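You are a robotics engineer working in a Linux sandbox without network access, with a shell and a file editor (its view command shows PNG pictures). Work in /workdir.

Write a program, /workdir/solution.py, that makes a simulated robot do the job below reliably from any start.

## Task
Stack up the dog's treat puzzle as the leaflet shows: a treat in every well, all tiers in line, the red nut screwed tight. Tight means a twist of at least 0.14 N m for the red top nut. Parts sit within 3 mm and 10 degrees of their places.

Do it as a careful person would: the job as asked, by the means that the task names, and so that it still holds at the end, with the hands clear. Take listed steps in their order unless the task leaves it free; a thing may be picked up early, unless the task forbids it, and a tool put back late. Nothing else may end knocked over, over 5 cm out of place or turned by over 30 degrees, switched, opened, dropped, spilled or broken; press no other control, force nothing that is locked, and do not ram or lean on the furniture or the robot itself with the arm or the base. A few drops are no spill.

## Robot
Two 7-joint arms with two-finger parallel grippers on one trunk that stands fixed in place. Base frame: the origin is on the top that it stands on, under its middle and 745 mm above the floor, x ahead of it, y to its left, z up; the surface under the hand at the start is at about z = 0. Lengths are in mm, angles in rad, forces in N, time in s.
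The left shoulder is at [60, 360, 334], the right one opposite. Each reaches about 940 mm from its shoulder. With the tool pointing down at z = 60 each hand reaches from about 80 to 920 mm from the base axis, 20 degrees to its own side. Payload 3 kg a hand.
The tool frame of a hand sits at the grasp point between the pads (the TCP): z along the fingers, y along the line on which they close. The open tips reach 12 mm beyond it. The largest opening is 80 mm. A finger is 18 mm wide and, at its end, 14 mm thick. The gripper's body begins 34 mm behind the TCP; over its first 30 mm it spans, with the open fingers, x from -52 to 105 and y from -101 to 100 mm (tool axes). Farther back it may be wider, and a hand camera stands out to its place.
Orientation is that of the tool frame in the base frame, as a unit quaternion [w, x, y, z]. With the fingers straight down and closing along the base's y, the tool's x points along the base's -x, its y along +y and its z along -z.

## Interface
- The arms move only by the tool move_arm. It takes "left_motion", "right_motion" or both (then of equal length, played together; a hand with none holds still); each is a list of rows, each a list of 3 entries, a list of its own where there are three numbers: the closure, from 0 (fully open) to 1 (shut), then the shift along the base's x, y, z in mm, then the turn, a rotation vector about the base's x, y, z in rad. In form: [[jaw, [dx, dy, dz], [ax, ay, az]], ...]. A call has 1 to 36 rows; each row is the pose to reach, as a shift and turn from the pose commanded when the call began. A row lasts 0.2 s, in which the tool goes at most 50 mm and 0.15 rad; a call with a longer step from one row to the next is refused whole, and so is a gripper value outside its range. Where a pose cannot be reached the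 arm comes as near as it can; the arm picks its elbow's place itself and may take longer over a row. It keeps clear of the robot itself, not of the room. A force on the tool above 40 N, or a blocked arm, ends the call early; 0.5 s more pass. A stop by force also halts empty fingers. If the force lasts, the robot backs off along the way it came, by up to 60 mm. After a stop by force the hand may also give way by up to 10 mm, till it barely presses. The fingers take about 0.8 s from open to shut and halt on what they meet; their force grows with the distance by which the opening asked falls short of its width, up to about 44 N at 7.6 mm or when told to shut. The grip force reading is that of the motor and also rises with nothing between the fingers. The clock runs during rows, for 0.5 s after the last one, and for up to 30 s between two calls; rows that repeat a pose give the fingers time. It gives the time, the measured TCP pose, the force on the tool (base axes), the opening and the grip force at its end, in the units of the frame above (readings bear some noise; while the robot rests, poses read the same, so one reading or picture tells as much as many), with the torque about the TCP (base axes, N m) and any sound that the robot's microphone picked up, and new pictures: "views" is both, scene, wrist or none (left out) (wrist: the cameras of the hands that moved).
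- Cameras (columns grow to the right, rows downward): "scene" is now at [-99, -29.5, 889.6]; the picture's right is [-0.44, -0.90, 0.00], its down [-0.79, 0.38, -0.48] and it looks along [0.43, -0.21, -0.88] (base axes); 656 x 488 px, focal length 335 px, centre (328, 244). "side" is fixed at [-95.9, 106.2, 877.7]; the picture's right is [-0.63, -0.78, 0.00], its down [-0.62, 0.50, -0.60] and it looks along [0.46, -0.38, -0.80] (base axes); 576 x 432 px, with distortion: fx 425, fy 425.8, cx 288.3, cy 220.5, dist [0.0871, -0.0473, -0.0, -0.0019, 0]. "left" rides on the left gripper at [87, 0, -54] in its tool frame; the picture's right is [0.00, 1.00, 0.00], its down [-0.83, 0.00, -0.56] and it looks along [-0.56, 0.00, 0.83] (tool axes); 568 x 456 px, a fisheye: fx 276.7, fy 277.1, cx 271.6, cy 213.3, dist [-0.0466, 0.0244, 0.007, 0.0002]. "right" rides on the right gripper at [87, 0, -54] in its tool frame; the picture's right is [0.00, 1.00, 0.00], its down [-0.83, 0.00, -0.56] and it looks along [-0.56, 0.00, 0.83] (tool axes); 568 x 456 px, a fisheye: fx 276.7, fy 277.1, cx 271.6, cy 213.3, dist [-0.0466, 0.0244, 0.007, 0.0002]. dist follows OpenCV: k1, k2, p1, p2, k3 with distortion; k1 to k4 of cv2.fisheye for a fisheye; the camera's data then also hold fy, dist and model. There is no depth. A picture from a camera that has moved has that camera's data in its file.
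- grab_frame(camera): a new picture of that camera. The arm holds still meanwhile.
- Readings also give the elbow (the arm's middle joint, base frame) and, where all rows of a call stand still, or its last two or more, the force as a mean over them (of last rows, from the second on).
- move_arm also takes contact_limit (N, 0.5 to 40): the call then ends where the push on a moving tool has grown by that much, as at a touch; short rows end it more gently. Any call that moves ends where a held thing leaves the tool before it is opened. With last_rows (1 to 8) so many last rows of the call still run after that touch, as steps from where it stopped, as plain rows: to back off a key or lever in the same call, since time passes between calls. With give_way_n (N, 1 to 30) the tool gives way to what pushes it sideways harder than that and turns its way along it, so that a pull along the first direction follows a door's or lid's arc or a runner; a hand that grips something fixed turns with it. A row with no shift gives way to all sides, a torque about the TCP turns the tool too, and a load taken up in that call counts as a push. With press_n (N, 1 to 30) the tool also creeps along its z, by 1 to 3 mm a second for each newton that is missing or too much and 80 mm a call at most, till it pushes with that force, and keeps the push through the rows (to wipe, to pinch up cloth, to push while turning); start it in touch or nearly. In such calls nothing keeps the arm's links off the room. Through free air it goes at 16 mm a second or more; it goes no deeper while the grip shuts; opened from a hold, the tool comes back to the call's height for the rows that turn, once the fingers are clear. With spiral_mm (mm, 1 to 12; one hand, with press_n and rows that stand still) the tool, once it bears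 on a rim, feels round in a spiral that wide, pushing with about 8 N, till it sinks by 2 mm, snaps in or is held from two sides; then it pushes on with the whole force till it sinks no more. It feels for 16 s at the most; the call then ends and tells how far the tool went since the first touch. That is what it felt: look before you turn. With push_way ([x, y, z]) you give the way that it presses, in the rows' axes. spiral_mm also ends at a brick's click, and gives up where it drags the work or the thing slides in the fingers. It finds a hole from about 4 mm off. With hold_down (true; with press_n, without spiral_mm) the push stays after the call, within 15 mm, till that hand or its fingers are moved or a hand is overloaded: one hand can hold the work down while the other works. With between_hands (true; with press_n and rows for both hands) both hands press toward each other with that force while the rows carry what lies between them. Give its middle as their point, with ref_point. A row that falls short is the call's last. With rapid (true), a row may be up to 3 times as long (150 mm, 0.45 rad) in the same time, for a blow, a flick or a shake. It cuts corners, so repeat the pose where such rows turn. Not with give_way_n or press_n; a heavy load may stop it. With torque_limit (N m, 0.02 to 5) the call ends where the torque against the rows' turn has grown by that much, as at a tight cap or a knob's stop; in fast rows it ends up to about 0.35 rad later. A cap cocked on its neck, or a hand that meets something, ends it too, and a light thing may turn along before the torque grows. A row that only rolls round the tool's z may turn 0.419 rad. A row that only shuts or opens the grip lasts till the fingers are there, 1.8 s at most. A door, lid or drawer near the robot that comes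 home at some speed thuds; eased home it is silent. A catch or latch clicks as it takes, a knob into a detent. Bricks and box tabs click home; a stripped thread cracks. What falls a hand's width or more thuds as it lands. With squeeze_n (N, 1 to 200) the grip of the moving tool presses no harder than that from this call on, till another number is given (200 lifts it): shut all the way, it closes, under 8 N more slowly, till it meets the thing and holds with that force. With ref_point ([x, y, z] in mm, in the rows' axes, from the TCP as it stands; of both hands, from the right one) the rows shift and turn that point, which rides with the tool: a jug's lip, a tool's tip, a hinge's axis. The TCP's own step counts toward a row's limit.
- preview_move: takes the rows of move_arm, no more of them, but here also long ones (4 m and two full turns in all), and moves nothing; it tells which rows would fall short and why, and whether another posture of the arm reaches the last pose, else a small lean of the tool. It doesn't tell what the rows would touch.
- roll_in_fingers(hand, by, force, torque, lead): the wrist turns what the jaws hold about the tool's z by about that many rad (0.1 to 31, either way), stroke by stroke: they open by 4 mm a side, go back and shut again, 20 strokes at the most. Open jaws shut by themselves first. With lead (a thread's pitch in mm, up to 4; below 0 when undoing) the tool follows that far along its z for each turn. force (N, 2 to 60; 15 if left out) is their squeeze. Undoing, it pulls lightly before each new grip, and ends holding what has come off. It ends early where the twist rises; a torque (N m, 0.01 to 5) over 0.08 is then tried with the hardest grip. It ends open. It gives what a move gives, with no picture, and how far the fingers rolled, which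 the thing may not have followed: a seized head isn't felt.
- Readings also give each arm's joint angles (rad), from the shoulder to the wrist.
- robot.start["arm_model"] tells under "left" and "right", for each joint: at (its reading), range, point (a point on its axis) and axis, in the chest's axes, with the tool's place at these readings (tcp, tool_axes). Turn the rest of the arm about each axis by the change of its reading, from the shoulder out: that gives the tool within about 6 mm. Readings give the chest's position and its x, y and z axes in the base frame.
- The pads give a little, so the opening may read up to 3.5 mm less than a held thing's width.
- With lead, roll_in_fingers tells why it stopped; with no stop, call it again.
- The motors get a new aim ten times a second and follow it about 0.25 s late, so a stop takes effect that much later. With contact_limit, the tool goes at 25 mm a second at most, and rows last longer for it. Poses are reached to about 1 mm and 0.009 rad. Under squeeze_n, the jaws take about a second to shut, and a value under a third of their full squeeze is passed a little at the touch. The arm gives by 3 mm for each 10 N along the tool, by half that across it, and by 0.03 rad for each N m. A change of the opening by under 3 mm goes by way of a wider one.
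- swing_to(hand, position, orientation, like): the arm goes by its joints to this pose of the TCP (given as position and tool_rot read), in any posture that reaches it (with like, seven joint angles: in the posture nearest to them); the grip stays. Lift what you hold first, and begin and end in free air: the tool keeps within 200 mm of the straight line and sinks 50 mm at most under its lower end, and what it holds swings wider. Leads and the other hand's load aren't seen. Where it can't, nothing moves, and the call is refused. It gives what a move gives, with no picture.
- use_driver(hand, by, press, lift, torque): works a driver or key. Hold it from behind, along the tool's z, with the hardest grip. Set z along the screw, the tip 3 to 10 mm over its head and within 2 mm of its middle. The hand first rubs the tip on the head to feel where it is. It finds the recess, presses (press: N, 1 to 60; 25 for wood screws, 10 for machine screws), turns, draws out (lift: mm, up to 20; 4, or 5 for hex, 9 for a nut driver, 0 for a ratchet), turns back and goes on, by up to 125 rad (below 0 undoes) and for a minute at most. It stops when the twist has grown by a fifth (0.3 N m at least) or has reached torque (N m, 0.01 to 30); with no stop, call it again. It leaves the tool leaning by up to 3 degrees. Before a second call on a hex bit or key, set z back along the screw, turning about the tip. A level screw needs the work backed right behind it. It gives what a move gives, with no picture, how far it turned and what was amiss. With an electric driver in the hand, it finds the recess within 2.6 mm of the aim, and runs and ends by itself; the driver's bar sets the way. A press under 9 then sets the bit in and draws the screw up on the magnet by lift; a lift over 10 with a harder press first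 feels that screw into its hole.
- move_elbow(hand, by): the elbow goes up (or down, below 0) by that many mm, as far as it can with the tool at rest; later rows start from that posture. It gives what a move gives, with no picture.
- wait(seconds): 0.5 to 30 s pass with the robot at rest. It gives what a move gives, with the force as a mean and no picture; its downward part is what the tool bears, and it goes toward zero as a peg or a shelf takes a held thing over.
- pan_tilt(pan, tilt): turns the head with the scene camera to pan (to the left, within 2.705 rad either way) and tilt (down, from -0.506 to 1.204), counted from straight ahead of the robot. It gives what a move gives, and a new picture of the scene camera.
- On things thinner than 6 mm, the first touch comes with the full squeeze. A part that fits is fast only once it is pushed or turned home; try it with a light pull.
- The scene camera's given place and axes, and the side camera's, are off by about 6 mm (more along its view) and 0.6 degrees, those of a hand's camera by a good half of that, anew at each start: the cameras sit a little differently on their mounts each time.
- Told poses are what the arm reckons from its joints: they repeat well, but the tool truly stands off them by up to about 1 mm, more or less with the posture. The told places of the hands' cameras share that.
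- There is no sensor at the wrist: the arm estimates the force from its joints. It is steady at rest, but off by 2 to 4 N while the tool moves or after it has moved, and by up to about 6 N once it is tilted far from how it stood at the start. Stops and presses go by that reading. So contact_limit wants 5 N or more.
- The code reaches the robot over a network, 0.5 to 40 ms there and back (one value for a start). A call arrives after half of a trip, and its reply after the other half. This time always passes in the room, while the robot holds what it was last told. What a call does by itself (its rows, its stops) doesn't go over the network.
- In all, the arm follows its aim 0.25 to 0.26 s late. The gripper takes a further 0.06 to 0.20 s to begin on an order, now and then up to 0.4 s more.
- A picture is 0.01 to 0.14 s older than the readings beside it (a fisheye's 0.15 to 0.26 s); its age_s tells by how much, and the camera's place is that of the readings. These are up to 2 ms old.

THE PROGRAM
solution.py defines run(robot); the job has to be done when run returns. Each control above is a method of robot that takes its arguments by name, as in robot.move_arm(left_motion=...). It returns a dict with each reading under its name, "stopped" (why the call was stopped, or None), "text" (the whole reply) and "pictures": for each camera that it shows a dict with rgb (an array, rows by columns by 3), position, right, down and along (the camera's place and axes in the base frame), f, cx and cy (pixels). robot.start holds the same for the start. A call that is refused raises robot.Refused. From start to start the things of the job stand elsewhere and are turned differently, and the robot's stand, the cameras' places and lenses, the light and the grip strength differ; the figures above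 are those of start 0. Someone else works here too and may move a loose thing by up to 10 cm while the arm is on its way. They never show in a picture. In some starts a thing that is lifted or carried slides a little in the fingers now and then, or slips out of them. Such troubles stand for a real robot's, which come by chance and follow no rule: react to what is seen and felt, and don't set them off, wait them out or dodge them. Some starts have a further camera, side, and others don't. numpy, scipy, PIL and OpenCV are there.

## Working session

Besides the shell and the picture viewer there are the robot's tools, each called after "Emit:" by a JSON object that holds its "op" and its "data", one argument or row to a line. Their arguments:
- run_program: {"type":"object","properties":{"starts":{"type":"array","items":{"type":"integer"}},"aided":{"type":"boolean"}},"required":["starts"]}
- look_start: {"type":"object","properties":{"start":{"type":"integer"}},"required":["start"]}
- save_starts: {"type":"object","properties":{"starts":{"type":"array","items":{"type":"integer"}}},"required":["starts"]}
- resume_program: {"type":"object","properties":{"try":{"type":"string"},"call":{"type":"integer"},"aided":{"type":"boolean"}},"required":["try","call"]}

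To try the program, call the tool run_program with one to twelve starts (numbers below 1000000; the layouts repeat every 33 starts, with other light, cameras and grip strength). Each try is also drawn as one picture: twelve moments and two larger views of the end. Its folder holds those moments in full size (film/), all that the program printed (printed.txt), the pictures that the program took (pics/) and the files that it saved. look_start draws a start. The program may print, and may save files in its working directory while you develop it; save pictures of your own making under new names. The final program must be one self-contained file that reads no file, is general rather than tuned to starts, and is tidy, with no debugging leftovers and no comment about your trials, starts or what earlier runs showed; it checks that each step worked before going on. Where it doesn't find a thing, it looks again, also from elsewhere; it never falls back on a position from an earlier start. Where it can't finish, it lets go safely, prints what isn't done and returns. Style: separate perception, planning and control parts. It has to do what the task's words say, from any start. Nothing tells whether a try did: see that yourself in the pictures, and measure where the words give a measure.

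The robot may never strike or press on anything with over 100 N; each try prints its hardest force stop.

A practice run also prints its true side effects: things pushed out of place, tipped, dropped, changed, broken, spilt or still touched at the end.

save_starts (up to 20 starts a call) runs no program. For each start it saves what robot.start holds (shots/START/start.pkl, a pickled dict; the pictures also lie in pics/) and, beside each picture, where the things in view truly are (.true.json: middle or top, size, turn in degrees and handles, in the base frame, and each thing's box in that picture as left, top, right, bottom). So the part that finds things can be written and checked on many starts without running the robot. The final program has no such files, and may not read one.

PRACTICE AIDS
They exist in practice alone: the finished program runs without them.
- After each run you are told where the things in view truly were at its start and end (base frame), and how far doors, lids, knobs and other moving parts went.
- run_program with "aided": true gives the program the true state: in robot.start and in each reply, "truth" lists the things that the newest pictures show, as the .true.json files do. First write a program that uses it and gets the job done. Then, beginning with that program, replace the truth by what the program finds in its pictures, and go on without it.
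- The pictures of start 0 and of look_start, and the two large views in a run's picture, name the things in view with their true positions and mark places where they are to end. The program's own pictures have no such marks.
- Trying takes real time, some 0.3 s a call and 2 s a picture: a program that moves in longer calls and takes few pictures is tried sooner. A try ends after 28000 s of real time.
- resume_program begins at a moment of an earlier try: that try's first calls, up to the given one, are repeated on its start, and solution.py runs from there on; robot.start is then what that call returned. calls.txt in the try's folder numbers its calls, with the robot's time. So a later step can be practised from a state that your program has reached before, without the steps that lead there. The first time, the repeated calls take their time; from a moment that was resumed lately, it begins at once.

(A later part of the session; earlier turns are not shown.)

```bash
cd /workdir && sed -n 330,645p src/b_see.py
```

```text
    plan = Plan(eye + axis * min(eye[2] / max(-axis[2], 0.1), 1100), 750, 5)

    def laid(layer):
        return plan.lay([view], layer, BOARD.height)

    found = plan.find(laid("pale") - 1.5 * laid("wood"), BOARD, 22, 0.8)
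    if not found:
        return None
    board = shift(z=BOARD.height) @ found[0][1]
    view.balance(board)
    off_board = BOARD.outside(carry(inverse(board), plan.points))
    bases = plan.find(plan.lay([view], "dark", BOARD.height + 15), PLATE, 20, 0.4, allowed=off_board < -45)

    def lower_edge(local):
        x, y = np.abs(local[..., 0]) - LEAFLET_WIDTH / 2, local[..., 1]
        return ((1, (x < -5) & (y > 4) & (y < 40)), (-1, (x < 0) & (y < -2) & (y > -20)),
                *[(-0.5, (x > 12) & (x < 40) & (np.abs(y - 2) < 14) & (local[..., 0] * side > 0)) for side in (1, -1)])

    paper = (plan.lay([view], "pale", 0.0) - plan.lay([view], "wood", 0.0)) * (off_board > 4)
    facing = np.arctan2(axis[1], axis[0]) - np.pi / 2
    edges = plan.match(paper, lower_edge, 260, facing + np.radians(np.arange(-100, 101, 2)))
    leaflets = [(score + 2 * printed(view, pose), pose) for score, pose in plan.peaks(edges, 1.0, 60)]
    if not bases or not leaflets:
        return None
    return World(board, shift(z=BOARD.height) @ bases[0][1], max(leaflets, key=lambda pair: pair[0])[1])


def printed(view, leaflet):
    """How much of the sheet's face is covered with print, if the leaflet stands at this pose."""
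    patch = np.mgrid[-45:46:6, -35:36:6, :1].reshape(3, -1).T
    middles = np.mgrid[-150:151:100, -100:61:80, :1].reshape(3, -1).T
    points = carry(leaflet @ SHEET_PLACE, middles[:, None] + patch)
    light = view.layer("light", view.project(points))
    return ramp(np.median(np.abs(np.diff(light)), axis=1), 0.01, 0.05).mean()


def settle_stage(world, views):
    """Fits the board, the base and the leaflet in the hands' pictures, and with them how the
    cameras sit. Returns whether the base was found."""
    for view in views:
        view.balance(world.board)
    board, base, leaflet = board_body(world.board), base_body(world.base), leaflet_body(world.leaflet)
    fit([board, base, leaflet], views, (30, 22, 15, 10, 7))
    world.board, world.base, world.leaflet = board.pose, base.pose, leaflet.pose
    find_parts(world, views, ("teal", "orange", "purple", "yellow"))
    parts = [part_body(part.kind, part.pose, spread_of(part.pose)) for part in world.parts]
    fit([board, base, *parts], views, (7, 5, 4, 3, 2, 2), cameras=True)
    fit([leaflet], views)
    for view in views:
        view.mask_hand()
    world.board, world.base, world.leaflet, world.parts = board.pose, base.pose, leaflet.pose, []
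    return base.quality > 0.3


def spread_of(pose):
    return LYING if tilt_of(pose) < 0.02 else (30, 30, 3, 0.1, 0.1, 0.5)


def open_ground(world, view, kind):
    """A mask of the pixels in which a loose part of this kind may show."""
    strip = Prism(LEAFLET_WIDTH / 14, 0, 1, half_across=SHEET.half_across)
    sheet = [(strip, world.leaflet @ SHEET_PLACE @ shift(k * LEAFLET_WIDTH / 7)) for k in range(-3, 4)]
    alike = [(part.shape, part.pose) for part in world.parts if {part.kind, kind} <= {"treat", "orange"}]
    return view.without(sheet + alike).clear


def lowered(world, shape, pose):
    """The pose moved up or down till the part rests on the board or the table."""
    skin = carry(pose, shape.skin(3))
    return shift(z=-(skin[:, 2] - world.ground(skin)).min()) @ pose


def leaning_body(world, kind, guess, downhill, angle):
    shape = SHAPES[kind]
    axes = np.stack([np.cross(UP, downhill), -downhill, UP], 1)
    pose = frame(turn(axes[:, 0] * angle) @ about_z(yaw_of(guess)), guess[:3, 3])
    spread = (30, 30, 3, 0.1, 0.1, 0.5) if shape.half else (30, 30, 1, 0.08, 0.03, 0.5)
    return part_body(kind, lowered(world, shape, pose), spread, axes)


MARKS = {TIER: (1, WELLS), COVER: (1, WELLS), NUT: (-1, NUT.underside), TREAT: (1, ())}


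def marks_agree(shape, pose, views):
    """Above 0 if the pictures show the dark marks on the face that has them at this pose, below 0 if
    on the other face. The marks are a tier's wells, the cover's paw prints and the nut's hole."""
    marked_side, marks = MARKS[shape]
    vote = 0.0
    for view, (x, radius) in product(views, marks):
        facing = unit(carry(inverse(pose), view.pose[:3, 3]) - (x, 0, 0))[2]
        rings = np.multiply.outer(np.r_[radius * np.array([0.2, 0.5, 0.8]), radius + 4.5], Prism(0, 1, 0).outline(0.3)[0])
        points = carry(pose, rings + (x, 0, np.sign(facing) * shape.height / 2))
        if abs(facing) > 0.3 and view.sees(points).mean() > 0.9:
            light = view.layer("light", view.project(points))
            darker = np.median(light[3]) - np.percentile(light[:3], 25)
            vote += facing * marked_side * (2 * ramp(darker, 0.1, 0.4) - 1)
    return vote


def resting_bodies(world, kind, guess):
    """The part near a guess as it would lie flat, and as it would lean on the board's edge or lie on its side."""
    shape, middle, steps = SHAPES[kind], guess[:3, 3], np.eye(3)[:2]
    outward = unit(np.r_[world.off_board(middle + steps) - world.off_board(middle - steps), 0])
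    off_board = world.off_board(carry(guess, shape.outline(4)[0]))
    floors = {BOARD.height * (off_board < 0).any(), BOARD.height * (world.off_board(middle) < 6)}
    askew = []
    if np.abs(off_board).min() < 8:
        angles = (0.12, 0.28) if shape.half else (0.42, 0.6)
        leaning = [leaning_body(world, kind, guess, outward, angle) for angle in angles]
        askew += [body for body in leaning if Part(kind, body.pose).foot < 5]
    if not shape.half:
        floor = float(world.support(middle))
        floors = floors | {floor} if floor < 25 else {floor}
        yaws = np.arctan2(outward[1], outward[0]) + np.radians(np.arange(-75, 76, 30))
        askew += [part_body(kind, level(*middle[:2], floor + shape.radius, yaw) @ frame(about_y(np.pi / 2)))
                  for yaw in yaws]
    return [part_body(kind, level(*middle[:2], z + shape.height / 2, yaw_of(guess))) for z in floors], askew


def tumbled_bodies(kind, guess, views):
    """The part at any height and in any attitude, where its colour shows in all the pictures.
    Each body comes from a random search that narrows down on the best of its draws."""
    shape, dice = SHAPES[kind], np.random.default_rng(0)
    rims = shape.rims(14 if shape.half else 8)
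    starts = [(roll, 0, 0) for roll in (0, 0.5, -0.5, 1.1, -1.1, 1.57)] + [(0, 0.8, 0), (0, -0.8, 0)]
    if not shape.half:
        starts = [about_z(yaw)[:, 0] * tilt for tilt in (0.4, 1.1) for yaw in np.arange(6) * np.pi / 3]
    bodies = []
    for start in starts:
        axes = about_z(yaw_of(guess))
        mean, spread = np.r_[guess[:2, 3], 45, 0, 0, 0], np.array([20, 20, 25, 0.08, 0.3, 0.3])
        for _ in range(10):
            draws = dice.normal(mean, spread, (150, 6))
            points = rims @ (axes @ turn(draws[:, 3:]) @ turn(start)).transpose(0, 2, 1) + draws[:, None, :3]
            score = sum(np.maximum(view.layer(kind, view.project(points)), 0.3 * ~view.sees(points)) for view in views)
            best = draws[np.argsort((score * (points[..., 2] > -2)).sum(1))[-20:]]
            mean, spread = best.mean(0), 0.3 * spread + 0.8 * best.std(0)
        bodies.append(part_body(kind, frame(axes @ turn(mean[3:]) @ turn(start), mean[:3]), (20, 20, 20, 0.4, 0.4, 0.4)))
    return bodies


def sights_of(world, part, views):
    """The views, with what may hide a part masked out."""
    return [view.without(world.occluders(part, view.pose[:3, 3])) for view in views]


def examine(world, kind, guess, views):
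    """The best fit of a part near a guess. Of fits that are about as good, the simpler one wins."""
    shape = SHAPES[kind]

    def best_of(bodies, searches=(9, 6, 4, 3, 2) if shape.half else (6, 4, 3, 2)):
        for body in bodies:
            body.views = sights_of(world, Part(kind, body.pose), views)
            fit([body], [], searches)
        best = max(bodies, key=lambda body: body.quality)
        if marks_agree(shape, best.pose, views) < 0:
            best.pose, best.belief = turned_over(best.pose), turned_over(best.belief)
            fit([best], [], searches)
        return best

    flat, askew = resting_bodies(world, kind, guess)
    best = flat = best_of(flat)
    askew = best_of(askew + [part_body(kind, guess, spread_of(guess))])
    if askew.quality > 1.08 * flat.quality:
        best = askew
    if best.quality < 0.75 and len(views) > 1:
        tumbled = best_of(tumbled_bodies(kind, guess, flat.views), (14, 14, 10, 10, 7, 5, 3) * bool(shape.half) + (9, 7, 7, 5, 5, 4, 3, 2))
        if tumbled.quality > best.quality + 0.1:
            best = tumbled
    return best


def find_parts(world, views, kinds=("teal", "orange", "purple", "yellow", "red", "treat")):
    """Adds to the world the loose parts that it lacks, as far as these pictures show them."""
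    plan = Plan(world.board[:2, 3], 560, 2.5)
    for kind in kinds:
        shape = SHAPES[kind]
        if not world.lacking(kind):
            continue
        floor = world.ground if shape.half else world.support
        masks = [open_ground(world, view, kind) for view in views]
        image = plan.lay(views, kind, floor(plan.points) + shape.height * 0.65, masks)
        found = []
        for _, guess in plan.find(image, shape, 8, 0.2, 2 * world.lacking(kind) + 1):
            part = Part(kind, raised(guess, floor(guess[:3, 3]) + shape.height / 2))
            part.views = best_views(world, part, views)
            if part.views:
                found.append((examine(world, kind, part.pose, part.views), part.views))
        for body, sights in sorted(found, key=lambda pair: -pair[0].quality):
            alone = all(np.linalg.norm((body.pose - part.pose)[:3, 3]) > 14 for part in world.parts)
            if world.lacking(kind) and alone and body.quality > 0.3:
                world.parts.append(Part(kind, body.pose, views=sights))


def best_views(world, part, views, count=4):
    """The nearest views that show a part."""
    around = part.pose[:3, 3] + np.array([(0, 0, 0), (9, 0, 0), (-9, 0, 0), (0, 9, 0), (0, -9, 0)])
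    showing = [view for view, sight in zip(views, sights_of(world, part, views)) if sight.sees(around).mean() > 0.5]
    return sorted(showing, key=lambda view: np.linalg.norm((view.pose - part.pose)[:3, 3]))[:count]


# ---- following things while the job goes on ----

def follow_parts(world, view, target=None):
    """Refits the loose parts near the camera, and looks for those that are not where they were.
    A target that is not found any more is struck off."""
    missing = []
    for part in world.loose():
        if part is not target and np.linalg.norm(part.pose[:3, 3] - view.pose[:3, 3]) > 300:
            continue
        sight = view.without(world.occluders(part.pose, part.foot))
        body = part_body(part.kind, part.pose, spread_of(part.pose))
        fit([body], [sight], (12, 8, 5, 3, 2))
        if body.seen < 0.4 and part is not target:
            continue
        if body.quality < 0.25:
            missing.append(part)
            continue
        part.views = [sight] + part.views[:2] * int(apart(body.pose, part.pose) < 5)
        if part is target:
            body = examine(world, part.kind, body.pose, part.views)
        else:
            fit([body], part.views, (3, 2))
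        part.pose = body.pose
    world.parts = [part for part in world.parts if part not in missing]
    find_parts(world, [view])
    for part in missing:
        if part is not target and world.lacking(part.kind) > (target in missing and part.kind == target.kind):
            world.parts.append(part)


def follow_stack(world, views):
    """Refits the base from its plate and from the top of the stack. Returns whether it was seen."""
    slab, before = world.top_slab(), world.base
    shape, layer = (slab.shape, slab.kind) if slab else (PLATE, "dark")
    for searches in ((6, 4, 3, 2, 2), (14, 10, 6, 4, 3, 2, 2)):
        slabs = [(part.shape, part.pose) for part in world.parts if part.shape.half]
        top = base = base_body(world.base, bare=slab is None)
        base.views = [view.without(world.post() + slabs) for view in views]
        if slab:
            top = part_body(slab.kind, slab.pose)
            top.views = [view.without(world.post()) for view in views]
        top.spread[2] = 0.6
        fit([base, top] if slab else [base], [], searches)
        if top.quality > 0.3 and top.seen > 0.2:
            yaw = yaw_of(base.pose if base.quality > 0.3 and base.seen > 0.25 else world.base)
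            world.move_base(level(*top.pose[:2, 3], world.base[2, 3], yaw))
            if slab:
                slab.pose = at_height(top.pose, slab.pose[2, 3])
            return True
        plan = Plan(world.base[:2, 3], 160, 2.5)
        height = slab.pose[2, 3] + shape.height / 2 if slab else BOARD.height + 15
        for _, found in plan.find(plan.lay(views[-1:], layer, height), shape, 10, 0.35):
            yaw = yaw_of(world.base) + wrap(yaw_of(found) - yaw_of(world.base), np.pi)
            world.move_base(level(*found[:2, 3], world.base[2, 3], yaw))
    world.move_base(before)
    return False


def pinpoint(part, views):
    """Refits a part's place from the pictures of one approach, which share the arm's own error."""
    body = part_body(part.kind, part.pose, (5, 5, 0.6, 0.001, 0.001, 0.05 if part.shape.half else 0.001))
    fit([body], views, (3, 2, 2))
    if body.quality > 0.3:
        part.pose = body.pose


def follow_load(load, view):
    """Refits how the load sits between the fingers. One picture cannot tell how far off a small
    part is, so one that has slid no longer counts as sitting true."""
    slab = bool(load.part.shape.half)
    spread = (6, 1.5, 3, 0.005, 0.1, 0.01) if slab else (5, 2, 0.01, 0.001, 0.001, 0.001)
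    near, far = (part_body(load.part.kind, view.tool @ load.in_hand, spread, view.tool[:3, :3]) for _ in range(2))
    fit([near], [view], (6, 4, 3, 2))
    fit([far], [view], (25, 16, 10, 6, 4, 3, 2))
    body = far if far.quality > near.quality + 0.1 else near
    if body.quality < 0.3:
        return
    seen = inverse(view.tool) @ body.pose
    if slab or abs(seen[0, 3] - load.in_hand[0, 3]) > 3.5:
        load.in_hand, load.square, load.sightings = seen, load.square and slab, []
        return
    load.sightings.append(seen)
    load.in_hand = load.in_hand + (seen - load.in_hand) / (len(load.sightings) + np.array([[1], [0], [1], [1]]))


def fit_disc(views, seat, radius, z, layer):
    """The seat, shifted to where the pictures show a level disc at height z over it; or None."""
    body = Body([(Prism(0, radius, 0.01), shift(z=z), layer)], seat, (5, 5, 0.01, 0.001, 0.001, 0.001))
    fit([body], views, (8, 6, 4, 3, 2))
    return body.pose if body.quality > 0.55 else None


def fit_well(views, seat):
    """A treat's seat, refitted from the rim of its well."""
    found = fit_disc(views, seat, WELL_RADIUS, WELL_DEPTH - TREAT.height / 2, "shade")
    return seat if found is None or apart(found, seat) > 3 else found


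def fit_treat_in_well(views, seat):
    """The pose of the treat that lies flat in a well, or None."""
    return fit_disc(views, seat, TREAT.radius - 0.6, TREAT.height / 2, "light")


def fit_on_post(kind, views, seat):
    """The pose of a slab or the nut that sits on the post, at whatever height and twist; or None."""
    twists = (0, 0.25, -0.25) if SHAPES[kind].half else (0,)
    bodies = [part_body(kind, seat @ level(0, 0, z, twist), (0.5, 0.5, 6, 0.001, 0.001, 0.3))
              for z, twist in product((0, 6, 12), twists)]
    for body in bodies:
        fit([body], views, (7, 5, 3, 2))
    body = max(bodies, key=lambda body: body.quality)
    return body.pose if body.quality > 0.35 and apart(body.pose, seat) < 4 else None
```

```bash
cd /workdir && sed -n 1,360p src/c_plan.py
```

```text
# ======================================================================================
# Planning
# ======================================================================================

def tool_axes(yaw, pitch=0.0):
    """Fingers down, the camera looking toward yaw; pitch lifts the camera's side."""
    return about_z(yaw) @ np.diag([-1.0, 1.0, -1.0]) @ about_y(pitch)


def balls(points, radius=0.0):
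    points = np.asarray(points, float).reshape(-1, 3)
    return np.column_stack([points, np.broadcast_to(radius, len(points))])


class Arm:
    """The kinematics of one arm."""
    UPPER, FORE, WRIST = np.array([82.5, 0, 316]), np.array([-82.5, 0, 384]), np.array([-88.0, 0, 207])
    SPAN = 810.0  # from the shoulder to the last joint
    RADII = np.array([62, 62, 68, 68, 62, 62, 62, 60, 55, 55, 55, 55], float)

    def __init__(self, start, hand):
        model = start["arm_model"][hand]
        self.shoulder = np.add(model["point"][0], start["chest position"])
        self.low, self.high = np.array(model["range"], float).T
        self.signs = np.ones(7)
        self.signs[::2] = np.sign(model["axis"][0][2])

    def chain(self, posture):
        """The tool's pose, and balls that enclose the links."""
        q = np.asarray(posture) * self.signs
        upper = about_z(q[0]) @ about_y(q[1]) @ about_z(q[2])
        fore = upper @ about_y(q[3])
        last = fore @ about_z(q[4]) @ about_y(q[5])
        elbow = self.shoulder + upper @ self.UPPER
        wrist = elbow + fore @ self.FORE
        pivot = about_z(q[0]) @ (0, 58, 0)
        centres = [self.shoulder + pivot, self.shoulder - pivot,
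                   self.shoulder + upper @ (0, 0, 120), self.shoulder + upper @ (0, 0, 220),
                   elbow + upper @ (0, 50, 0), elbow + upper @ (0, -50, 0),
                   elbow + fore @ (-82.5, 0, 110), elbow + fore @ (-82.5, 0, 240),
                   wrist + last @ (0, 50, 0), wrist + last @ (0, -50, 0),
                   wrist + last @ (-88, 0, -25), wrist + last @ (-88, 0, 45)]
        return frame(last @ about_z(q[6]), wrist + last @ self.WRIST), balls(centres, self.RADII)

    def postures(self, tool):
        """Postures that give this tool pose, for a row of angles of the last joint."""
        q7 = np.linspace(self.low[6], self.high[6], 200) * self.signs[6]
        last = tool[:3, :3] @ about_z(-q7)
        span = tool[:3, 3] - last @ self.WRIST - self.shoulder
        a, b = np.linalg.norm(self.UPPER), np.linalg.norm(self.FORE)
        straight = np.arctan2(self.UPPER[0], self.UPPER[2]) - np.arctan2(self.FORE[0], self.FORE[2])
        found = []
        with np.errstate(invalid="ignore"):
            q4 = straight + np.arccos(((span ** 2).sum(1) - a * a - b * b) / (2 * a * b))
            in_fore = about_y(-q4) @ self.UPPER + self.FORE
            in_last = np.einsum("nji,nj->ni", last, span)
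            bend = np.arccos(in_fore[:, 2] / np.hypot(in_last[:, 0], in_last[:, 2]))
            for way in (1, -1):
                q6 = way * bend - np.arctan2(in_last[:, 0], in_last[:, 2])
                bent = np.einsum("nij,nj->ni", about_y(q6), in_last)
                q5 = np.arctan2(in_fore[:, 1], in_fore[:, 0]) - np.arctan2(bent[:, 1], bent[:, 0])
                upper = last @ about_y(-q6) @ about_z(-q5) @ about_y(-q4)
                for s in (1, -1):
                    q1 = np.arctan2(s * upper[:, 1, 2], s * upper[:, 0, 2])
                    q3 = np.arctan2(s * upper[:, 2, 1], -s * upper[:, 2, 0])
                    found.append(np.stack([q1, s * np.arccos(upper[:, 2, 2]), q3, q4, q5, q6, q7], 1))
            q = (np.concatenate(found) * self.signs - self.low) % (2 * np.pi) + self.low
            return q[(self.slack(q) > 0.06) & (np.abs(q[:, 2]) < 1.5) & (np.abs(q[:, 4]) < 2.0)]

    def slack(self, postures):
        return np.minimum(postures - self.low, self.high - postures).min(-1)

    def strain(self, postures):
        """Low for a posture with the elbow up, a straight forearm and room in each joint."""
        room = np.minimum(postures - self.low, self.high - postures)
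        crowded = (np.maximum(0.45 - room, 0) ** 2).sum(-1) * 9
        twists = np.abs(postures[..., [2, 4]])
        return crowded + twists @ (0.5, 0.4) + np.maximum(twists - 0.9, 0) @ (5, 3)

    def nearest(self, tool, posture):
        """The posture for a nearby tool pose that this one leads to, or None."""
        found = self.postures(tool)
        if not len(found):
            return None
        steps = np.linalg.norm(found - posture, axis=1)
        return found[steps.argmin()] if steps.min() < 1.2 else None

    def foot(self):
        x, y = self.shoulder[:2]
        column = [(x + dx, y, z) for z in (0, 35, 70, 105) for dx in (0, -70)]
        neck = [(x, y, z) for z in (170, 205, 240, 275)]
        return np.vstack([balls(column, 98), balls(neck, 70)])

    def body(self, posture):
        """Balls that enclose the whole arm and its hand."""
        tool, links = self.chain(posture)
        hand = [(0, y, z) for y in (-60, 0, 60) for z in (-20, -70, -125)] + [(70, 0, -70)]
        return np.vstack([links, balls(carry(tool, hand), 52)])


def trunk_balls():
    foot = [(36 * np.cos(a), 36 * np.sin(a), z) for a in np.arange(16) * np.pi / 8 for z in (12, 38)]
    plate = [(x, y, 96) for x in range(-114, 67, 12) for y in (-20, -7, 7, 20)]
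    heights = np.arange(60, 880, 20)
    pole = np.stack([np.interp(heights, (120, 430, 890), (0, -70, -100)), 0 * heights, heights], 1)
    return np.vstack([balls(foot, 20), balls(plate, 11), balls(pole, np.where(heights < 90, 36, 26))])


def leaflet_balls():
    xs = np.linspace(-LEAFLET_WIDTH / 2, LEAFLET_WIDTH / 2, 29)
    sheet = [(x, LEAFLET_LEAN * t, LEAFLET_HEIGHT * t) for x in xs for t in np.linspace(0, 1, 21)]
    prop = [(x, y, z) for x in xs[[0, -1]] for y in np.linspace(20, LEAFLET_DEPTH, 10)
            for z in np.arange(0, min(y / LEAFLET_LEAN, 0.9) * LEAFLET_HEIGHT, 25)]
    return np.array(sheet + prop)


class Obstacles:
    """Everything that one arm has to keep clear of, as balls over the board and the table."""
    PLENTY = 35.0
    WRIST_TO_SHOULDER = 170.0  # what the robot keeps between one arm's wrist and the other's shoulder
    SKINS = {shape: shape.skin() for shape in (TREAT, TIER, COVER, NUT, PLATE, BOSS)}
    LEAFLET = leaflet_balls()

    def __init__(self, world, other_arm, stand, without=None, stack=True):
        self.world, self.other_shoulder = world, other_arm[:2, :3]
        tall = [other_arm, stand, balls(carry(world.leaflet, self.LEAFLET), 5)]
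        for shape, offset in BASE[2:]:
            zs = np.arange(shape.height / 2 - shape.radius + 1, -shape.height / 2, -3.0)
            tall.append(balls(carry(world.base @ offset, np.outer(zs, UP)), shape.radius))
        solids = [(part.shape, part.pose) for part in world.parts
                  if part is not without and (stack or not part.seated)]
        if stack:
            solids += [(shape, world.base @ offset) for shape, offset in BASE[:2]]
        self.tall = np.vstack(tall)
        self.balls = np.vstack(tall + [balls(carry(pose, self.SKINS[shape])) for shape, pose in solids])

    def room(self, tool, boxes):
        """The least distance from boxes in the tool's frame to anything that stands on the table."""
        local, radii = (self.balls[:, :3] - tool[:3, 3]) @ tool[:3, :3], self.balls[:, 3]
        out = np.maximum(boxes[:, 0].min(0) - local, local - boxes[:, 1].max(0))
        near = np.maximum(np.maximum(out[:, 0], out[:, 1]), out[:, 2]) < radii + self.PLENTY
        local = local[near].T[:, None]
        out = np.maximum(np.maximum(boxes[:, 0].T[..., None] - local, local - boxes[:, 1].T[..., None]), 0)
        return (np.sqrt((out * out).sum(0).min(0)) - radii[near]).min(initial=self.PLENTY)

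    def height(self, tool, boxes):
        """The least height of boxes in the tool's frame over the board or the table."""
        corners = carry(tool, box_corners(boxes).reshape(-1, 3))
        return (corners[:, 2] - self.world.ground(corners, margin=2.0)).min()

    def room_along(self, poses, boxes, least):
        """The least room on a straight way down, or None if that is too little."""
        if self.height(poses[-1], boxes) < min(least, 1.5):
            return None
        room = self.PLENTY
        for share in (1.0, 0.8, 0.55, 0.3, 0.0) if len(poses) > 1 else (1.0,):
            room = min(room, self.room(poses[0] * (1 - share) + poses[-1] * share, boxes))
            if room < least:
                return None
        return room

    def room_for_links(self, links):
        moving = links[3:]
        distance = cdist(moving[:, :3], self.tall[:, :3]) - self.tall[:, 3]
        wrist = cdist(links[8:10, :3], self.other_shoulder).min() - self.WRIST_TO_SHOULDER
        return min((distance.min(1) - moving[:, 3]).min(), (moving[:, 2] - moving[:, 3]).min() - 50, wrist)


@dataclass(frozen=True)
class Handling:
    """How a kind of part is gripped."""
    grip_height: float  # of the point between the pads, over the part's middle
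    squeeze: float  # N


HANDLING = {TREAT: Handling(4.5, 5), TIER: Handling(-1, 200), COVER: Handling(1.5, 200), NUT: Handling(0, 15)}
PAD = 8.0  # from the TCP to the point between the pads
HOVER = 85.0
RELAY_COST = 6.0
LEVEL_ENOUGH = np.radians(10)
PITCH_RANGE = np.radians((-20, 45))
PITCHES = np.radians((0, 15, -15, 30, 44))
YAWS = np.arange(24) * np.pi / 12
PARKED = {"left": np.array([0.96, -0.7, 0, 2.5, 0, 1.34, 0.0]),
          "right": np.array([-1.2, -0.35, 0, 2.35, 0, 1.14, -0.8])}


@dataclass
class Reach:
    """A straight way in for one hand: it swings to the first pose and goes on to the last."""
    hand: str
    poses: list
    posture: np.ndarray
    cost: float


@dataclass
class Grip:
    tool: np.ndarray
    in_hand: np.ndarray  # the part's pose in the tool's frame, once the fingers have closed
    opening: float  # of the fingers as they come down
    square: bool  # whether the part will sit true enough to be seated
    plumb: bool = False  # whether the hand comes straight down, and not along its fingers

    def off(self, by):
        """The tool's pose on its way in."""
        return raised(self.tool, by) if self.plumb else backed(self.tool, by)


@dataclass
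class Stroke:
    """The fingertips come down on a part and draw it along."""
    reach: Reach
    opening: float
    way: np.ndarray
    cost: float


@dataclass
class Pick:
    part: Part
    grip: Grip
    reach: Reach
    to_seat: bool  # else the part has to be laid down and gripped anew
    cost: float


def backed(tool, by):
    return tool @ shift(z=-by)


def other_hand(hand):
    return HANDS[1 - HANDS.index(hand)]


def load_boxes(shape, in_hand):
    rims = shape.rims()
    slices = np.array_split(carry(in_hand, rims[rims[:, 0].argsort()]), 8 if shape.half else 1)
    return np.array([[points.min(0), points.max(0)] for points in slices])


def gap_between(part, other):
    return other.shape.outside(carry(inverse(other.pose) @ part.pose, part.shape.rims())).min()


def cheapest(candidates, evaluate):
    """The cheapest result of evaluate, given (lower bound of the cost, candidate) pairs."""
    best = None
    for bound, candidate in sorted(candidates, key=lambda pair: pair[0]):
        if best is not None and bound >= best.cost - 0.45:
            break
        result = evaluate(candidate)
        if result is not None:
            result.cost += bound
            if best is None or result.cost < best.cost:
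                best = result
    return best


def slab_grips(part):
    """(cost, pose of the pads, the part's pose between them, whether that is sure) across a slab's width."""
    roll = np.arctan2(part.pose[2, 1], abs(part.pose[2, 2]))
    height = HANDLING[part.shape].grip_height
    for lean in {0.0, *np.round(np.array([0.0, 0.08, -0.08]) - roll, 2), round(-roll / 2, 2)}:
        settled = part.pose @ frame(turn((lean, 0, 0)))
        for yaw, offset, pitch in product((0, np.pi), (0, 15, -15, 28, -28, 39, -39, 46, -46, 52, -52), PITCHES):
            pads = settled @ frame(tool_axes(yaw, pitch), (offset * np.cos(yaw), 0, height + 25 * abs(lean)))
            yield abs(offset) / 40 + 3 * abs(pitch) + 8 * abs(lean), pads, settled, abs(lean) < 0.09


def round_grips(part):
    """The same for a treat or the nut. One that lies askew is taken so that it can be righted, if possible."""
    middle = part.pose[:3, 3]
    if tilt_of(part.pose) < LEVEL_ENOUGH:
        for yaw, pitch, roll in product(YAWS, PITCHES, (0, 0.2, -0.2)):
            axes = tool_axes(yaw, pitch) @ turn((roll, 0, 0))
            pads = frame(axes, middle + UP * HANDLING[part.shape].grip_height)
            yield 4 * abs(pitch) + 8 * abs(roll), pads, frame(about_z(yaw), middle), not roll
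        for yaw, pitch in product(YAWS, np.radians((-20, -25, -30, 40, 46, 51))):
            off_middle = about_z(yaw) @ (5 * np.sign(pitch), 0, HANDLING[part.shape].grip_height + 0.5)
            yield 2 + 2 * abs(pitch), frame(tool_axes(yaw, pitch), middle + off_middle), frame(about_z(yaw), middle), False
        return
    lean = np.arctan2(part.pose[1, 2], part.pose[0, 2])
    places = ((0, 1.5), (4.5, 1.5), (-4.5, 1.5), (0, 6), (0, 12))
    for yaw, pitch, (along, up) in product(lean + YAWS, np.radians((0, -10, -18, 15, 30, 42)), places):
        askew = wrap(lean - yaw, np.pi)
        if up > 2 and abs(askew) < 1.3 or along and abs(askew) > 0.3:
            continue
        settled = frame(about_z(-askew * (abs(askew) < 0.6)) @ part.pose[:3, :3], middle)
        pads = frame(tool_axes(yaw, pitch), middle + about_z(yaw) @ (along, 0, up))
        left = abs(righting(inverse(pads) @ settled)[1])
        rights_it = abs(askew) < 0.6 and left < max(np.radians(35), tilt_of(part.pose) - np.radians(50))
        cost = 4 * left + 5 * abs(askew) if rights_it else 7 + abs(np.sin(2 * askew))
        yield cost + abs(pitch) + (abs(along) + up) / 5, pads, settled, False


def grips(part):
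    """(cost, grip) for the ways to take hold of a part. In a narrow place the fingers open less, or
    come down to one side and draw the part over as they close."""
    width = 2 * part.shape.radius
    found = []
    for cost, pads, settled, square in (slab_grips if part.shape.half else round_grips)(part):
        in_hand = inverse(backed(pads, PAD)) @ settled
        for more, spare, aside in ((0, 16, 0), (0.8, 8, 0), (1.6, 24, 8), (1.6, 24, -8)):
            found.append((cost + more, Grip(pads @ shift(0, aside, -PAD), in_hand, width + spare, square)))
        if abs(pads[2, 0]) > 0.3:
            found.append((cost + 1, Grip(backed(pads, PAD), in_hand, width + 10, square, plumb=True)))
    return found


def touches(face, yaws, pitches, fingers):
    """(cost, grip) for the ways to set fingertips on the middle of a face. fingers gives pairs of
    the opening, and the place between or under the tips along the tool's y."""
    for yaw, pitch, (opening, aside) in product(yaws, pitches, fingers):
        axes = tool_axes(yaw, pitch)
        lowest_edge = axes @ (-9 * np.sign(pitch), aside, FINGER_REACH)
        yield 3 * abs(pitch), Grip(face @ frame(axes, -lowest_edge), None, opening, False, plumb=True)


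def righting(in_hand):
    """The tool's pitch that brings a held part nearest to level, and the tilt that is left."""
    needed = np.arctan2(in_hand[0, 2], -in_hand[2, 2])
    pitch = np.clip(needed, *PITCH_RANGE)
    return pitch, needed - pitch


def seat_poses(step, seat, in_hand):
    """Tool poses that hold a part at its seat, or over it where the fingers cannot follow."""
    shape = SHAPES[step.kind]
    tools = [seat @ frame(about_z(yaw)) @ inverse(in_hand) for yaw in ((0, np.pi) if shape.half else YAWS)]
    if shape is not TREAT:
        return tools
    rim = seat[2, 3] - TREAT.height / 2 + WELL_DEPTH
    tips = box_corners(hand_boxes(2 * TREAT.radius)[:4]).reshape(-1, 3)
    return [raised(tool, rim + 1.5 - carry(tool, tips)[:, 2].min()) for tool in tools]


class Planner:
    """Chooses hands, grips, postures and routes. The idle arm is taken to be parked."""

    def __init__(self, start, world):
        self.world = world
        self.arms = {hand: Arm(start, hand) for hand in HANDS}
        self.stand = np.vstack([trunk_balls()] + [arm.foot() for arm in self.arms.values()])
        self.banned = []  # (hand, tool pose) that the robot failed to reach

    def obstacles(self, hand, without=None, idle=None, stack=True, swinging=False):
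        """The robot wants more room between its arms in a swing than in a straight move."""
        other = other_hand(hand)
        body = self.arms[other].body(PARKED[other] if idle is None else idle) + (0, 0, 0, 55 if swinging else 17)
        shoulder = balls(self.arms[hand].shoulder, 110)
        return Obstacles(self.world, body, np.vstack([self.stand, shoulder]), without, stack)

    def reach(self, hand, poses, boxes, obstacles, least=3.0):
        """The best posture for a straight way through these poses, or None."""
        arm = self.arms[hand]
        if any(h == hand and np.abs(pose - end)[:3, :3].max() < 0.2 and np.linalg.norm((pose - end)[:3, 3]) < 25
               for h, pose in self.banned for end in poses):
```

```bash
cd /workdir && sed -n 360,690p src/c_plan.py
```

```text
               for h, pose in self.banned for end in poses):
            return None
        if np.linalg.norm(carry(poses[-1], -arm.WRIST * UP) - arm.shoulder) > arm.SPAN:
            return None
        room = obstacles.room_along(poses, boxes, least)
        if room is None:
            return None
        postures = arm.postures(poses[-1])
        strain = arm.strain(postures)
        tried = []
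        for index in np.argsort(strain):
            last = postures[index]
            if any(np.linalg.norm(last - before) < 0.35 for before in tried):
                continue
            if len(tried) == 8:
                break
            tried.append(last)
            first = arm.nearest(poses[0], last)
            if first is None:
                continue
            link_room = min(obstacles.room_for_links(arm.chain(q)[1]) for q in (first, last))
            if link_room > 2:
                tightness = 0.25 * max(0, least + 7 - room) + 0.04 * max(0, 35 - link_room)
                return Reach(hand, poses, first, max(strain[index], arm.strain(first)) + tightness)
        return None

    # ---- looking ----

    def viewpoint(self, hand, point, distance, unlike, pitches):
        """A pose from which the hand's camera looks down on a point, from a new side if it can."""
        obstacles, boxes = self.obstacles(hand, swinging=True), hand_boxes(FULL_OPENING)
        candidates = []
        for yaw in YAWS:
            for pitch in np.radians(pitches):
                axes = tool_axes(yaw, pitch)
                camera = np.asarray(point) - axes @ CAMERA_AXIS * distance
                sight = np.linspace(camera, point, 12)[:7]
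                if (cdist(sight, obstacles.tall[:, :3]) > obstacles.tall[:, 3] + 5).all():
                    alike = sum(max(0, np.cos(yaw - used) + 0.4) ** 2 for used in unlike)
                    candidates.append((0.6 - pitch + alike, frame(axes, camera - axes @ CAMERA_PLACE)))
        return cheapest(candidates, lambda tool: self.reach(hand, [tool], boxes, obstacles, least=30))

    def lookout(self, reach, part):
        """A posture beside the top of a way down, from which a held slab does not hide the stack."""
        arm, top = self.arms[reach.hand], reach.poses[0]
        obstacles, boxes = self.obstacles(reach.hand), hand_boxes(2 * part.shape.radius + 10)
        found = [self.straight(arm, reach.posture, top[:3, 1] * aside + UP * 10, boxes, obstacles, 10)
                 for aside in (85, -85)]
        return min((posture for posture in found if posture is not None), key=arm.strain, default=reach.posture)

    # ---- picking and placing ----

    def grasp(self, hand, grip, obstacles, least=3.0):
        return self.reach(hand, [grip.off(HOVER), grip.tool], hand_boxes(grip.opening), obstacles, least)

    def adjust(self, pick, before):
        """Fits a pick to a part whose pose was thought to be another. Returns whether it still suits."""
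        part, grip, hand = pick.part, pick.grip, pick.reach.hand
        axis_moved = np.arccos(min(1.0, abs(before[:3, 2] @ part.pose[:3, 2])))
        if apart(before, part.pose) > 25 or axis_moved > (0.08 if part.shape.half else 0.2):
            return False
        change = part.pose @ inverse(before) if part.shape.half else shift(*(part.pose - before)[:3, 3])
        grip.tool = change @ grip.tool
        pick.reach.poses = [grip.off(HOVER), grip.tool]
        return self.obstacles(hand, part).room_along(pick.reach.poses, hand_boxes(grip.opening), 0.1) is not None

    def placing(self, hand, part, step, in_hand, near=None):
        """The way down to a step's seat with the part in the hand."""
        if abs(righting(in_hand)[0]) > np.radians(3 if part.shape is NUT else 20) and near is None:
            return None
        seat, obstacles = self.world.seat(step), self.obstacles(hand, part, stack=False)
        boxes = hand_boxes(2 * part.shape.radius + 10)
        clear = self.world.base[2, 3] + POST_TOP + 14
        candidates = []
        for tool in seat_poses(step, seat, in_hand):
            above = max(30.0, clear + part.shape.height / 2 - (tool @ in_hand)[2, 3])
            turning = 0 if near is None else np.linalg.norm(turn_between(near, tool))
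            post_hides = tool[:2, 0] @ unit((self.world.base - seat)[:2, 3]) > 0.8
            candidates.append((turning * (0.2 if near is None else 1.0) + post_hides, [raised(tool, above), tool]))
        return cheapest(candidates, lambda poses: self.reach(hand, poses, boxes, obstacles, least=2.0))

    def direct_pick(self, part, step, busy, limit=RELAY_COST):
        """The best grip with which one hand can bring the part all the way to its seat."""
        obstacles = {hand: self.obstacles(hand, part) for hand in HANDS}
        placings = {}

        def evaluate(candidate):
            hand, grip = candidate
            key = (hand, tuple(np.round(grip.in_hand, 2).ravel() + 0.0))
            reach = placings.get(key, True) and self.grasp(hand, grip, obstacles[hand])
            if reach and key not in placings:
                placings[key] = self.placing(hand, part, step, grip.in_hand)
            return reach and placings[key] and Pick(part, grip, reach, True, reach.cost + placings[key].cost)

        return cheapest([(cost + 0.3 * (hand != busy), (hand, grip)) for cost, grip in grips(part)
                         for hand in HANDS if grip.square and cost < limit], evaluate)

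    def any_pick(self, part, busy, limit=np.inf):
        obstacles = {hand: self.obstacles(hand, part) for hand in HANDS}
        least = 1.2 if self.world.off_base(part) < 0 else 3.0

        def evaluate(candidate):
            hand, grip = candidate
            reach = self.grasp(hand, grip, obstacles[hand], least)
            return reach and Pick(part, grip, reach, False, reach.cost + RELAY_COST)

        return cheapest([(cost + 0.3 * (hand != busy), (hand, grip))
                         for cost, grip in grips(part) for hand in HANDS if cost < limit], evaluate)

    def pick(self, step, busy):
        """What to take next for a step, with which hand and how. Parts on the base go first, then
        those beside it, before the stack grows."""
        rings = ([], [], [])
        for part in sorted(self.world.loose(step.kind), key=self.crowding):
            rings[np.digitize(self.world.off_base(part), (0, 70))].append(part)
        return next(filter(None, (self.best_pick(parts, step, busy) for parts in rings)), None)

    def best_pick(self, parts, step, busy):
        picks = []
        for choose in (lambda part: self.direct_pick(part, step, busy), lambda part: self.any_pick(part, busy)):
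            for part in parts:
                picks += filter(None, [choose(part)])
                if picks and picks[-1].cost < 2.5:
                    break
            if any(pick.cost < RELAY_COST + 1 for pick in picks):
                break
        return min(picks, key=lambda pick: pick.cost, default=None)

    def stroke(self, found, way, obstacles, boxes=hand_boxes):
        """The best of these (cost, hand, grip) with which the fingertips can go the given way."""
        def evaluate(candidate):
            hand, grip = candidate
            first, last = (self.reach(hand, [raised(tool, HOVER), tool], boxes(grip.opening), obstacles[hand])
                           for tool in (grip.tool, shift(*way) @ grip.tool))
            return first and last and Stroke(first, grip.opening, way, first.cost)

        return cheapest([(cost, (hand, grip)) for cost, hand, grip in found], evaluate)

    def nudge(self, well, treat, busy):
        """A stroke that brings a treat to the middle of its well, with one finger in the well and
        the other beside the stack."""
        way = (well - treat)[:3, 3] * (1, 1, 0)
        face = shift(*-way * min(1.0, 4.5 / max(np.linalg.norm(way), 0.1))) @ raised(well, TREAT.height / 2)
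        found = [(cost + 0.3 * (hand != busy), hand, grip)
                 for cost, grip in touches(face, YAWS, (0.0,), [(50, 32)]) for hand in HANDS]
        obstacles = {hand: self.obstacles(hand) for hand in HANDS}
        return self.stroke(found, way, obstacles, lambda opening: hand_boxes(opening)[1:])

    def drag(self, part, busy):
        """A stroke that draws a part to where it can be gripped, or None."""
        pose, shape = part.pose, part.shape
        obstacles = {hand: self.obstacles(hand, part) for hand in HANDS}
        pitches = np.radians((0, -15, -30, 25, 48))
        if shape.half:
            found = [(cost + abs(x) / 50, grip) for x in (0, WELL_X, -WELL_X)
                     for cost, grip in touches(pose @ shift(x, 0, shape.height / 2), YAWS, pitches, [(30, 0)])]
        else:
            top = level(*pose[:2, 3], 2 * pose[2, 3] - part.foot)
            found = touches(top, YAWS, pitches, [(0, 0), (60, 37), (60, -37)])
        found = [(cost + 0.3 * (hand != busy), hand, grip) for cost, grip in found for hand in HANDS
                 if self.grasp(hand, grip, obstacles[hand])]
        for way in self.free_ways(part, obstacles[busy]) if found else ():
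            part.pose = shift(*way) @ pose
            pick = self.any_pick(part, busy, limit=2.0 if tilt_of(pose) < 0.5 else 9.0)
            part.pose = pose
            stroke = pick and pick.cost < RELAY_COST + 4 + 6 * tilt_of(pose) and self.stroke(found, way, obstacles)
            if stroke:
                return stroke
        return None

    def free_ways(self, part, obstacles):
        """Level shifts, the short ones first, by which a part neither meets a thing nor has to climb."""
        world, pose = self.world, part.pose
        rims = carry(pose, part.shape.rims())
        low = obstacles.balls[obstacles.balls[:, 2] - obstacles.balls[:, 3] < rims[:, 2].max()]
        farthest_out = max(-20.0, world.off_board(pose[:3, 3]) + 30 * (part.foot < 3))

        def gap(way):
            return (cdist(rims + way, low[:, :3]) - low[:, 3]).min()

        def under_board(way):
            return (world.ground(rims + way, 1.0) > rims[:, 2] + 3).sum()

        for far, angle in product((25, 45, 70, 100), YAWS):
            way = about_z(yaw_of(world.board) + angle)[:, 0] * far
            climbs = under_board(way) > under_board(0) and not 0.05 < tilt_of(pose) < 0.8
            meets = min(gap(way * share) for share in (0.2, 0.4, 0.6, 0.8, 1.0)) < min(5.0, gap(0) - 0.5)
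            if not climbs and not meets and world.off_board(pose[:3, 3] + way) <= farthest_out:
                yield way

    def clearing_pick(self, parts, busy):
        """A pick of a neighbour without which one of these parts could be gripped."""
        world = self.world
        pairs = [(gap_between(part, other), k, part, other)
                 for k, (part, other) in enumerate(product(parts, world.loose())) if other is not part]
        for gap, _, part, other in sorted(pairs)[:4]:
            world.parts.remove(other)
            helps = gap < 70 and self.any_pick(part, busy)
            world.parts.append(other)
            pick = helps and self.any_pick(other, busy)
            if pick:
                return pick
        return None

    def crowding(self, part):
        """The gap to the nearest large thing, so that what lies in its way goes first."""
        large = [(other.shape, other.pose) for other in self.world.loose() if other.shape is not TREAT]
        return min(shape.outside(carry(inverse(pose), part.pose[:3, 3])) for shape, pose in large + [(PLATE, self.world.base)])

    def laying(self, hand, part, in_hand, step=None):
        """The way down to a free spot on the board, from which the step can be done if one is given."""
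        shape, world = part.shape, self.world
        obstacles = self.obstacles(hand, part)
        boxes = hand_boxes(2 * shape.radius + 12)
        corners = box_corners(boxes).reshape(-1, 3)
        pitch = righting(in_hand)[0]
        candidates = []
        for x in np.arange(-280, 281, 20):
            for y in np.arange(-130, 131, 20):
                spot = carry(world.board, (x, y, 0))
                near = obstacles.balls[np.linalg.norm(obstacles.balls[:, :2] - spot[:2], axis=1) < 260]
                near = near[near[:, 2] - near[:, 3] < 150]
                for yaw in YAWS[:12:2] if shape.half else (0.0,):
                    lying = level(*spot, yaw)
                    gap = (shape.outside(carry(inverse(lying), near[:, :3])) - near[:, 3]).min(initial=60)
                    inset = -world.off_board(carry(lying, shape.outline(12)[0])).max()
                    if gap > 14 and inset > (3 if shape.half else 25):
                        cost = 0.06 * max(0, 50 - gap) + apart(lying, world.base) / 400
                        candidates.append((cost, lying))
        for _, lying in sorted(candidates, key=lambda pair: pair[0])[:60]:
            tools = []
            for yaw in (yaw_of(lying), yaw_of(lying) + np.pi) if shape.half else YAWS[::2]:
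                tool = frame(tool_axes(yaw, pitch))
                held = tool @ in_hand
                lowest = min(carry(held, shape.rims())[:, 2].min(), carry(tool, corners)[:, 2].min() - 1.5)
                tool[:3, 3] = lying[:3, 3] - (held[0, 3], held[1, 3], lowest - 0.5)
                tools.append((0.0, [raised(tool, 45), tool]))
            reach = cheapest(tools, lambda poses: self.reach(hand, poses, boxes, obstacles, least=5))
            if reach and reach.cost < 4 and (step is None or self.leads_on(part, lying, step, hand)):
                return reach
        return None

    def still_free(self, reach, load):
        """Whether a way down to a spot on the board has stayed free, for the hand and its load."""
        boxes = np.vstack([hand_boxes(2 * load.part.shape.radius + 12), load_boxes(load.part.shape, load.in_hand)])
        return self.obstacles(reach.hand).room(reach.poses[-1], boxes) > 2

    def leads_on(self, part, lying, step, hand):
        pose = part.pose
        part.pose = raised(lying, part.shape.height / 2)
        pick = self.direct_pick(part, step, hand, limit=1.5)
        part.pose = pose
        return pick is not None and pick.cost < 4

    # ---- getting there ----

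    def route(self, hand, start, goal, boxes, idle=None, refused=()):
        """(whether to swing or go straight, posture) for each leg of a free way, or None.
        The hand goes straight out of a narrow place and straight into one, and swings in between."""
        arm = self.arms[hand]
        close, wide = (self.obstacles(hand, idle=idle, swinging=swinging) for swinging in (False, True))
        ends = [arm.chain(start)[0], arm.chain(goal)[0]]
        needed = [min(20.0, room - 1, 0.7 * room) for room in (close.room(tool, boxes) for tool in ends)]

        @cache
        def exit_of(end, rise, aside):
            posture = (start, goal)[end]
            if rise or any(aside):
                posture = self.straight(arm, posture, np.array([*aside, rise]), boxes, close, needed[end])
            return posture if posture is not None and self.is_free(arm, posture, boxes, wide, 14) else None

        asides = [(0, 0)] + [(round(far * np.cos(a)), round(far * np.sin(a)))
                             for far in (70, 150) for a in np.arange(8) * np.pi / 4]
        heights = min(tool[2, 3] for tool in ends) + np.array([0, 40, 80, 130, 190, 260, 340])
        choices = sorted(product(heights, asides, asides), key=lambda c: c[0] + 1.2 * (np.hypot(*c[1]) + np.hypot(*c[2])))
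        dice, tried = np.random.default_rng(0), set()
        for height, out, back in choices:
            rises = [round(height - tool[2, 3]) * (height - tool[2, 3] > 15) for tool in ends]
            first, last = exit_of(0, rises[0], out), exit_of(1, rises[1], back)
            if first is None or last is None or (id(first), id(last)) in tried:
                continue
            tried.add((id(first), id(last)))
            detours = [[]]
            if len(tried) > 12 or height > heights[3]:
                middle = (first + last) / 2 - (0, 0.3, 0, 0, 0, 0, 0)
                vias = [(middle + PARKED[hand]) / 2, *dice.normal(middle, 0.35, (4, 7))]
                detours += [[via] for via in vias if arm.slack(via) > 0.1 and self.is_free(arm, via, boxes, wide, 30)]
            for detour in detours:
                stops = [first, *detour, last]
                swings = list(zip(stops, stops[1:]))
                if any(np.abs(np.subtract(swing, other)).max() < 0.15 for swing in swings for other in refused):
                    continue
                if all(self.swing_is_free(arm, *swing, boxes, wide) for swing in swings):
                    return ([(False, first)] * (first is not start) + [(True, posture) for posture in stops[1:]]
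                            + [(False, goal)] * (last is not goal))
            if len(tried) > 300:
                break
        return None

    @staticmethod
    def is_free(arm, posture, boxes, obstacles, needed):
        tool, links = arm.chain(posture)
        return (obstacles.height(tool, boxes) >= needed and obstacles.room(tool, boxes) >= needed
                and obstacles.room_for_links(links) >= 0)

    def straight(self, arm, posture, way, boxes, obstacles, needed):
        """The posture at the end of a straight move, or None if that is not free."""
        tool = arm.chain(posture)[0]
        count = int(np.linalg.norm(way) / 25) + 1
        for k in range(1, count + 1):
            posture = arm.nearest(shift(*way * k / count) @ tool, posture)
            if posture is None or not self.is_free(arm, posture, boxes, obstacles, needed):
                return None
        return posture

    def swing_is_free(self, arm, start, goal, boxes, obstacles):
        ends = np.array([arm.chain(q)[0][:3, 3] for q in (start, goal)])
        line = np.linspace(*ends, 20)
        count = int(np.clip(np.abs(goal - start).max() / 0.07 + np.linalg.norm(ends[1] - ends[0]) / 30, 4, 60))
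        postures = np.linspace(start, goal, count + 2)[1:-1]
        for posture in (*postures[::4], *np.delete(postures, np.s_[::4], 0)):
            place = arm.chain(posture)[0][:3, 3]
            strays = place[2] < ends[:, 2].min() - 40 or np.linalg.norm(line - place, axis=1).min() > 185
            if strays or not self.is_free(arm, posture, boxes, obstacles, 14):
                return False
        return True
```

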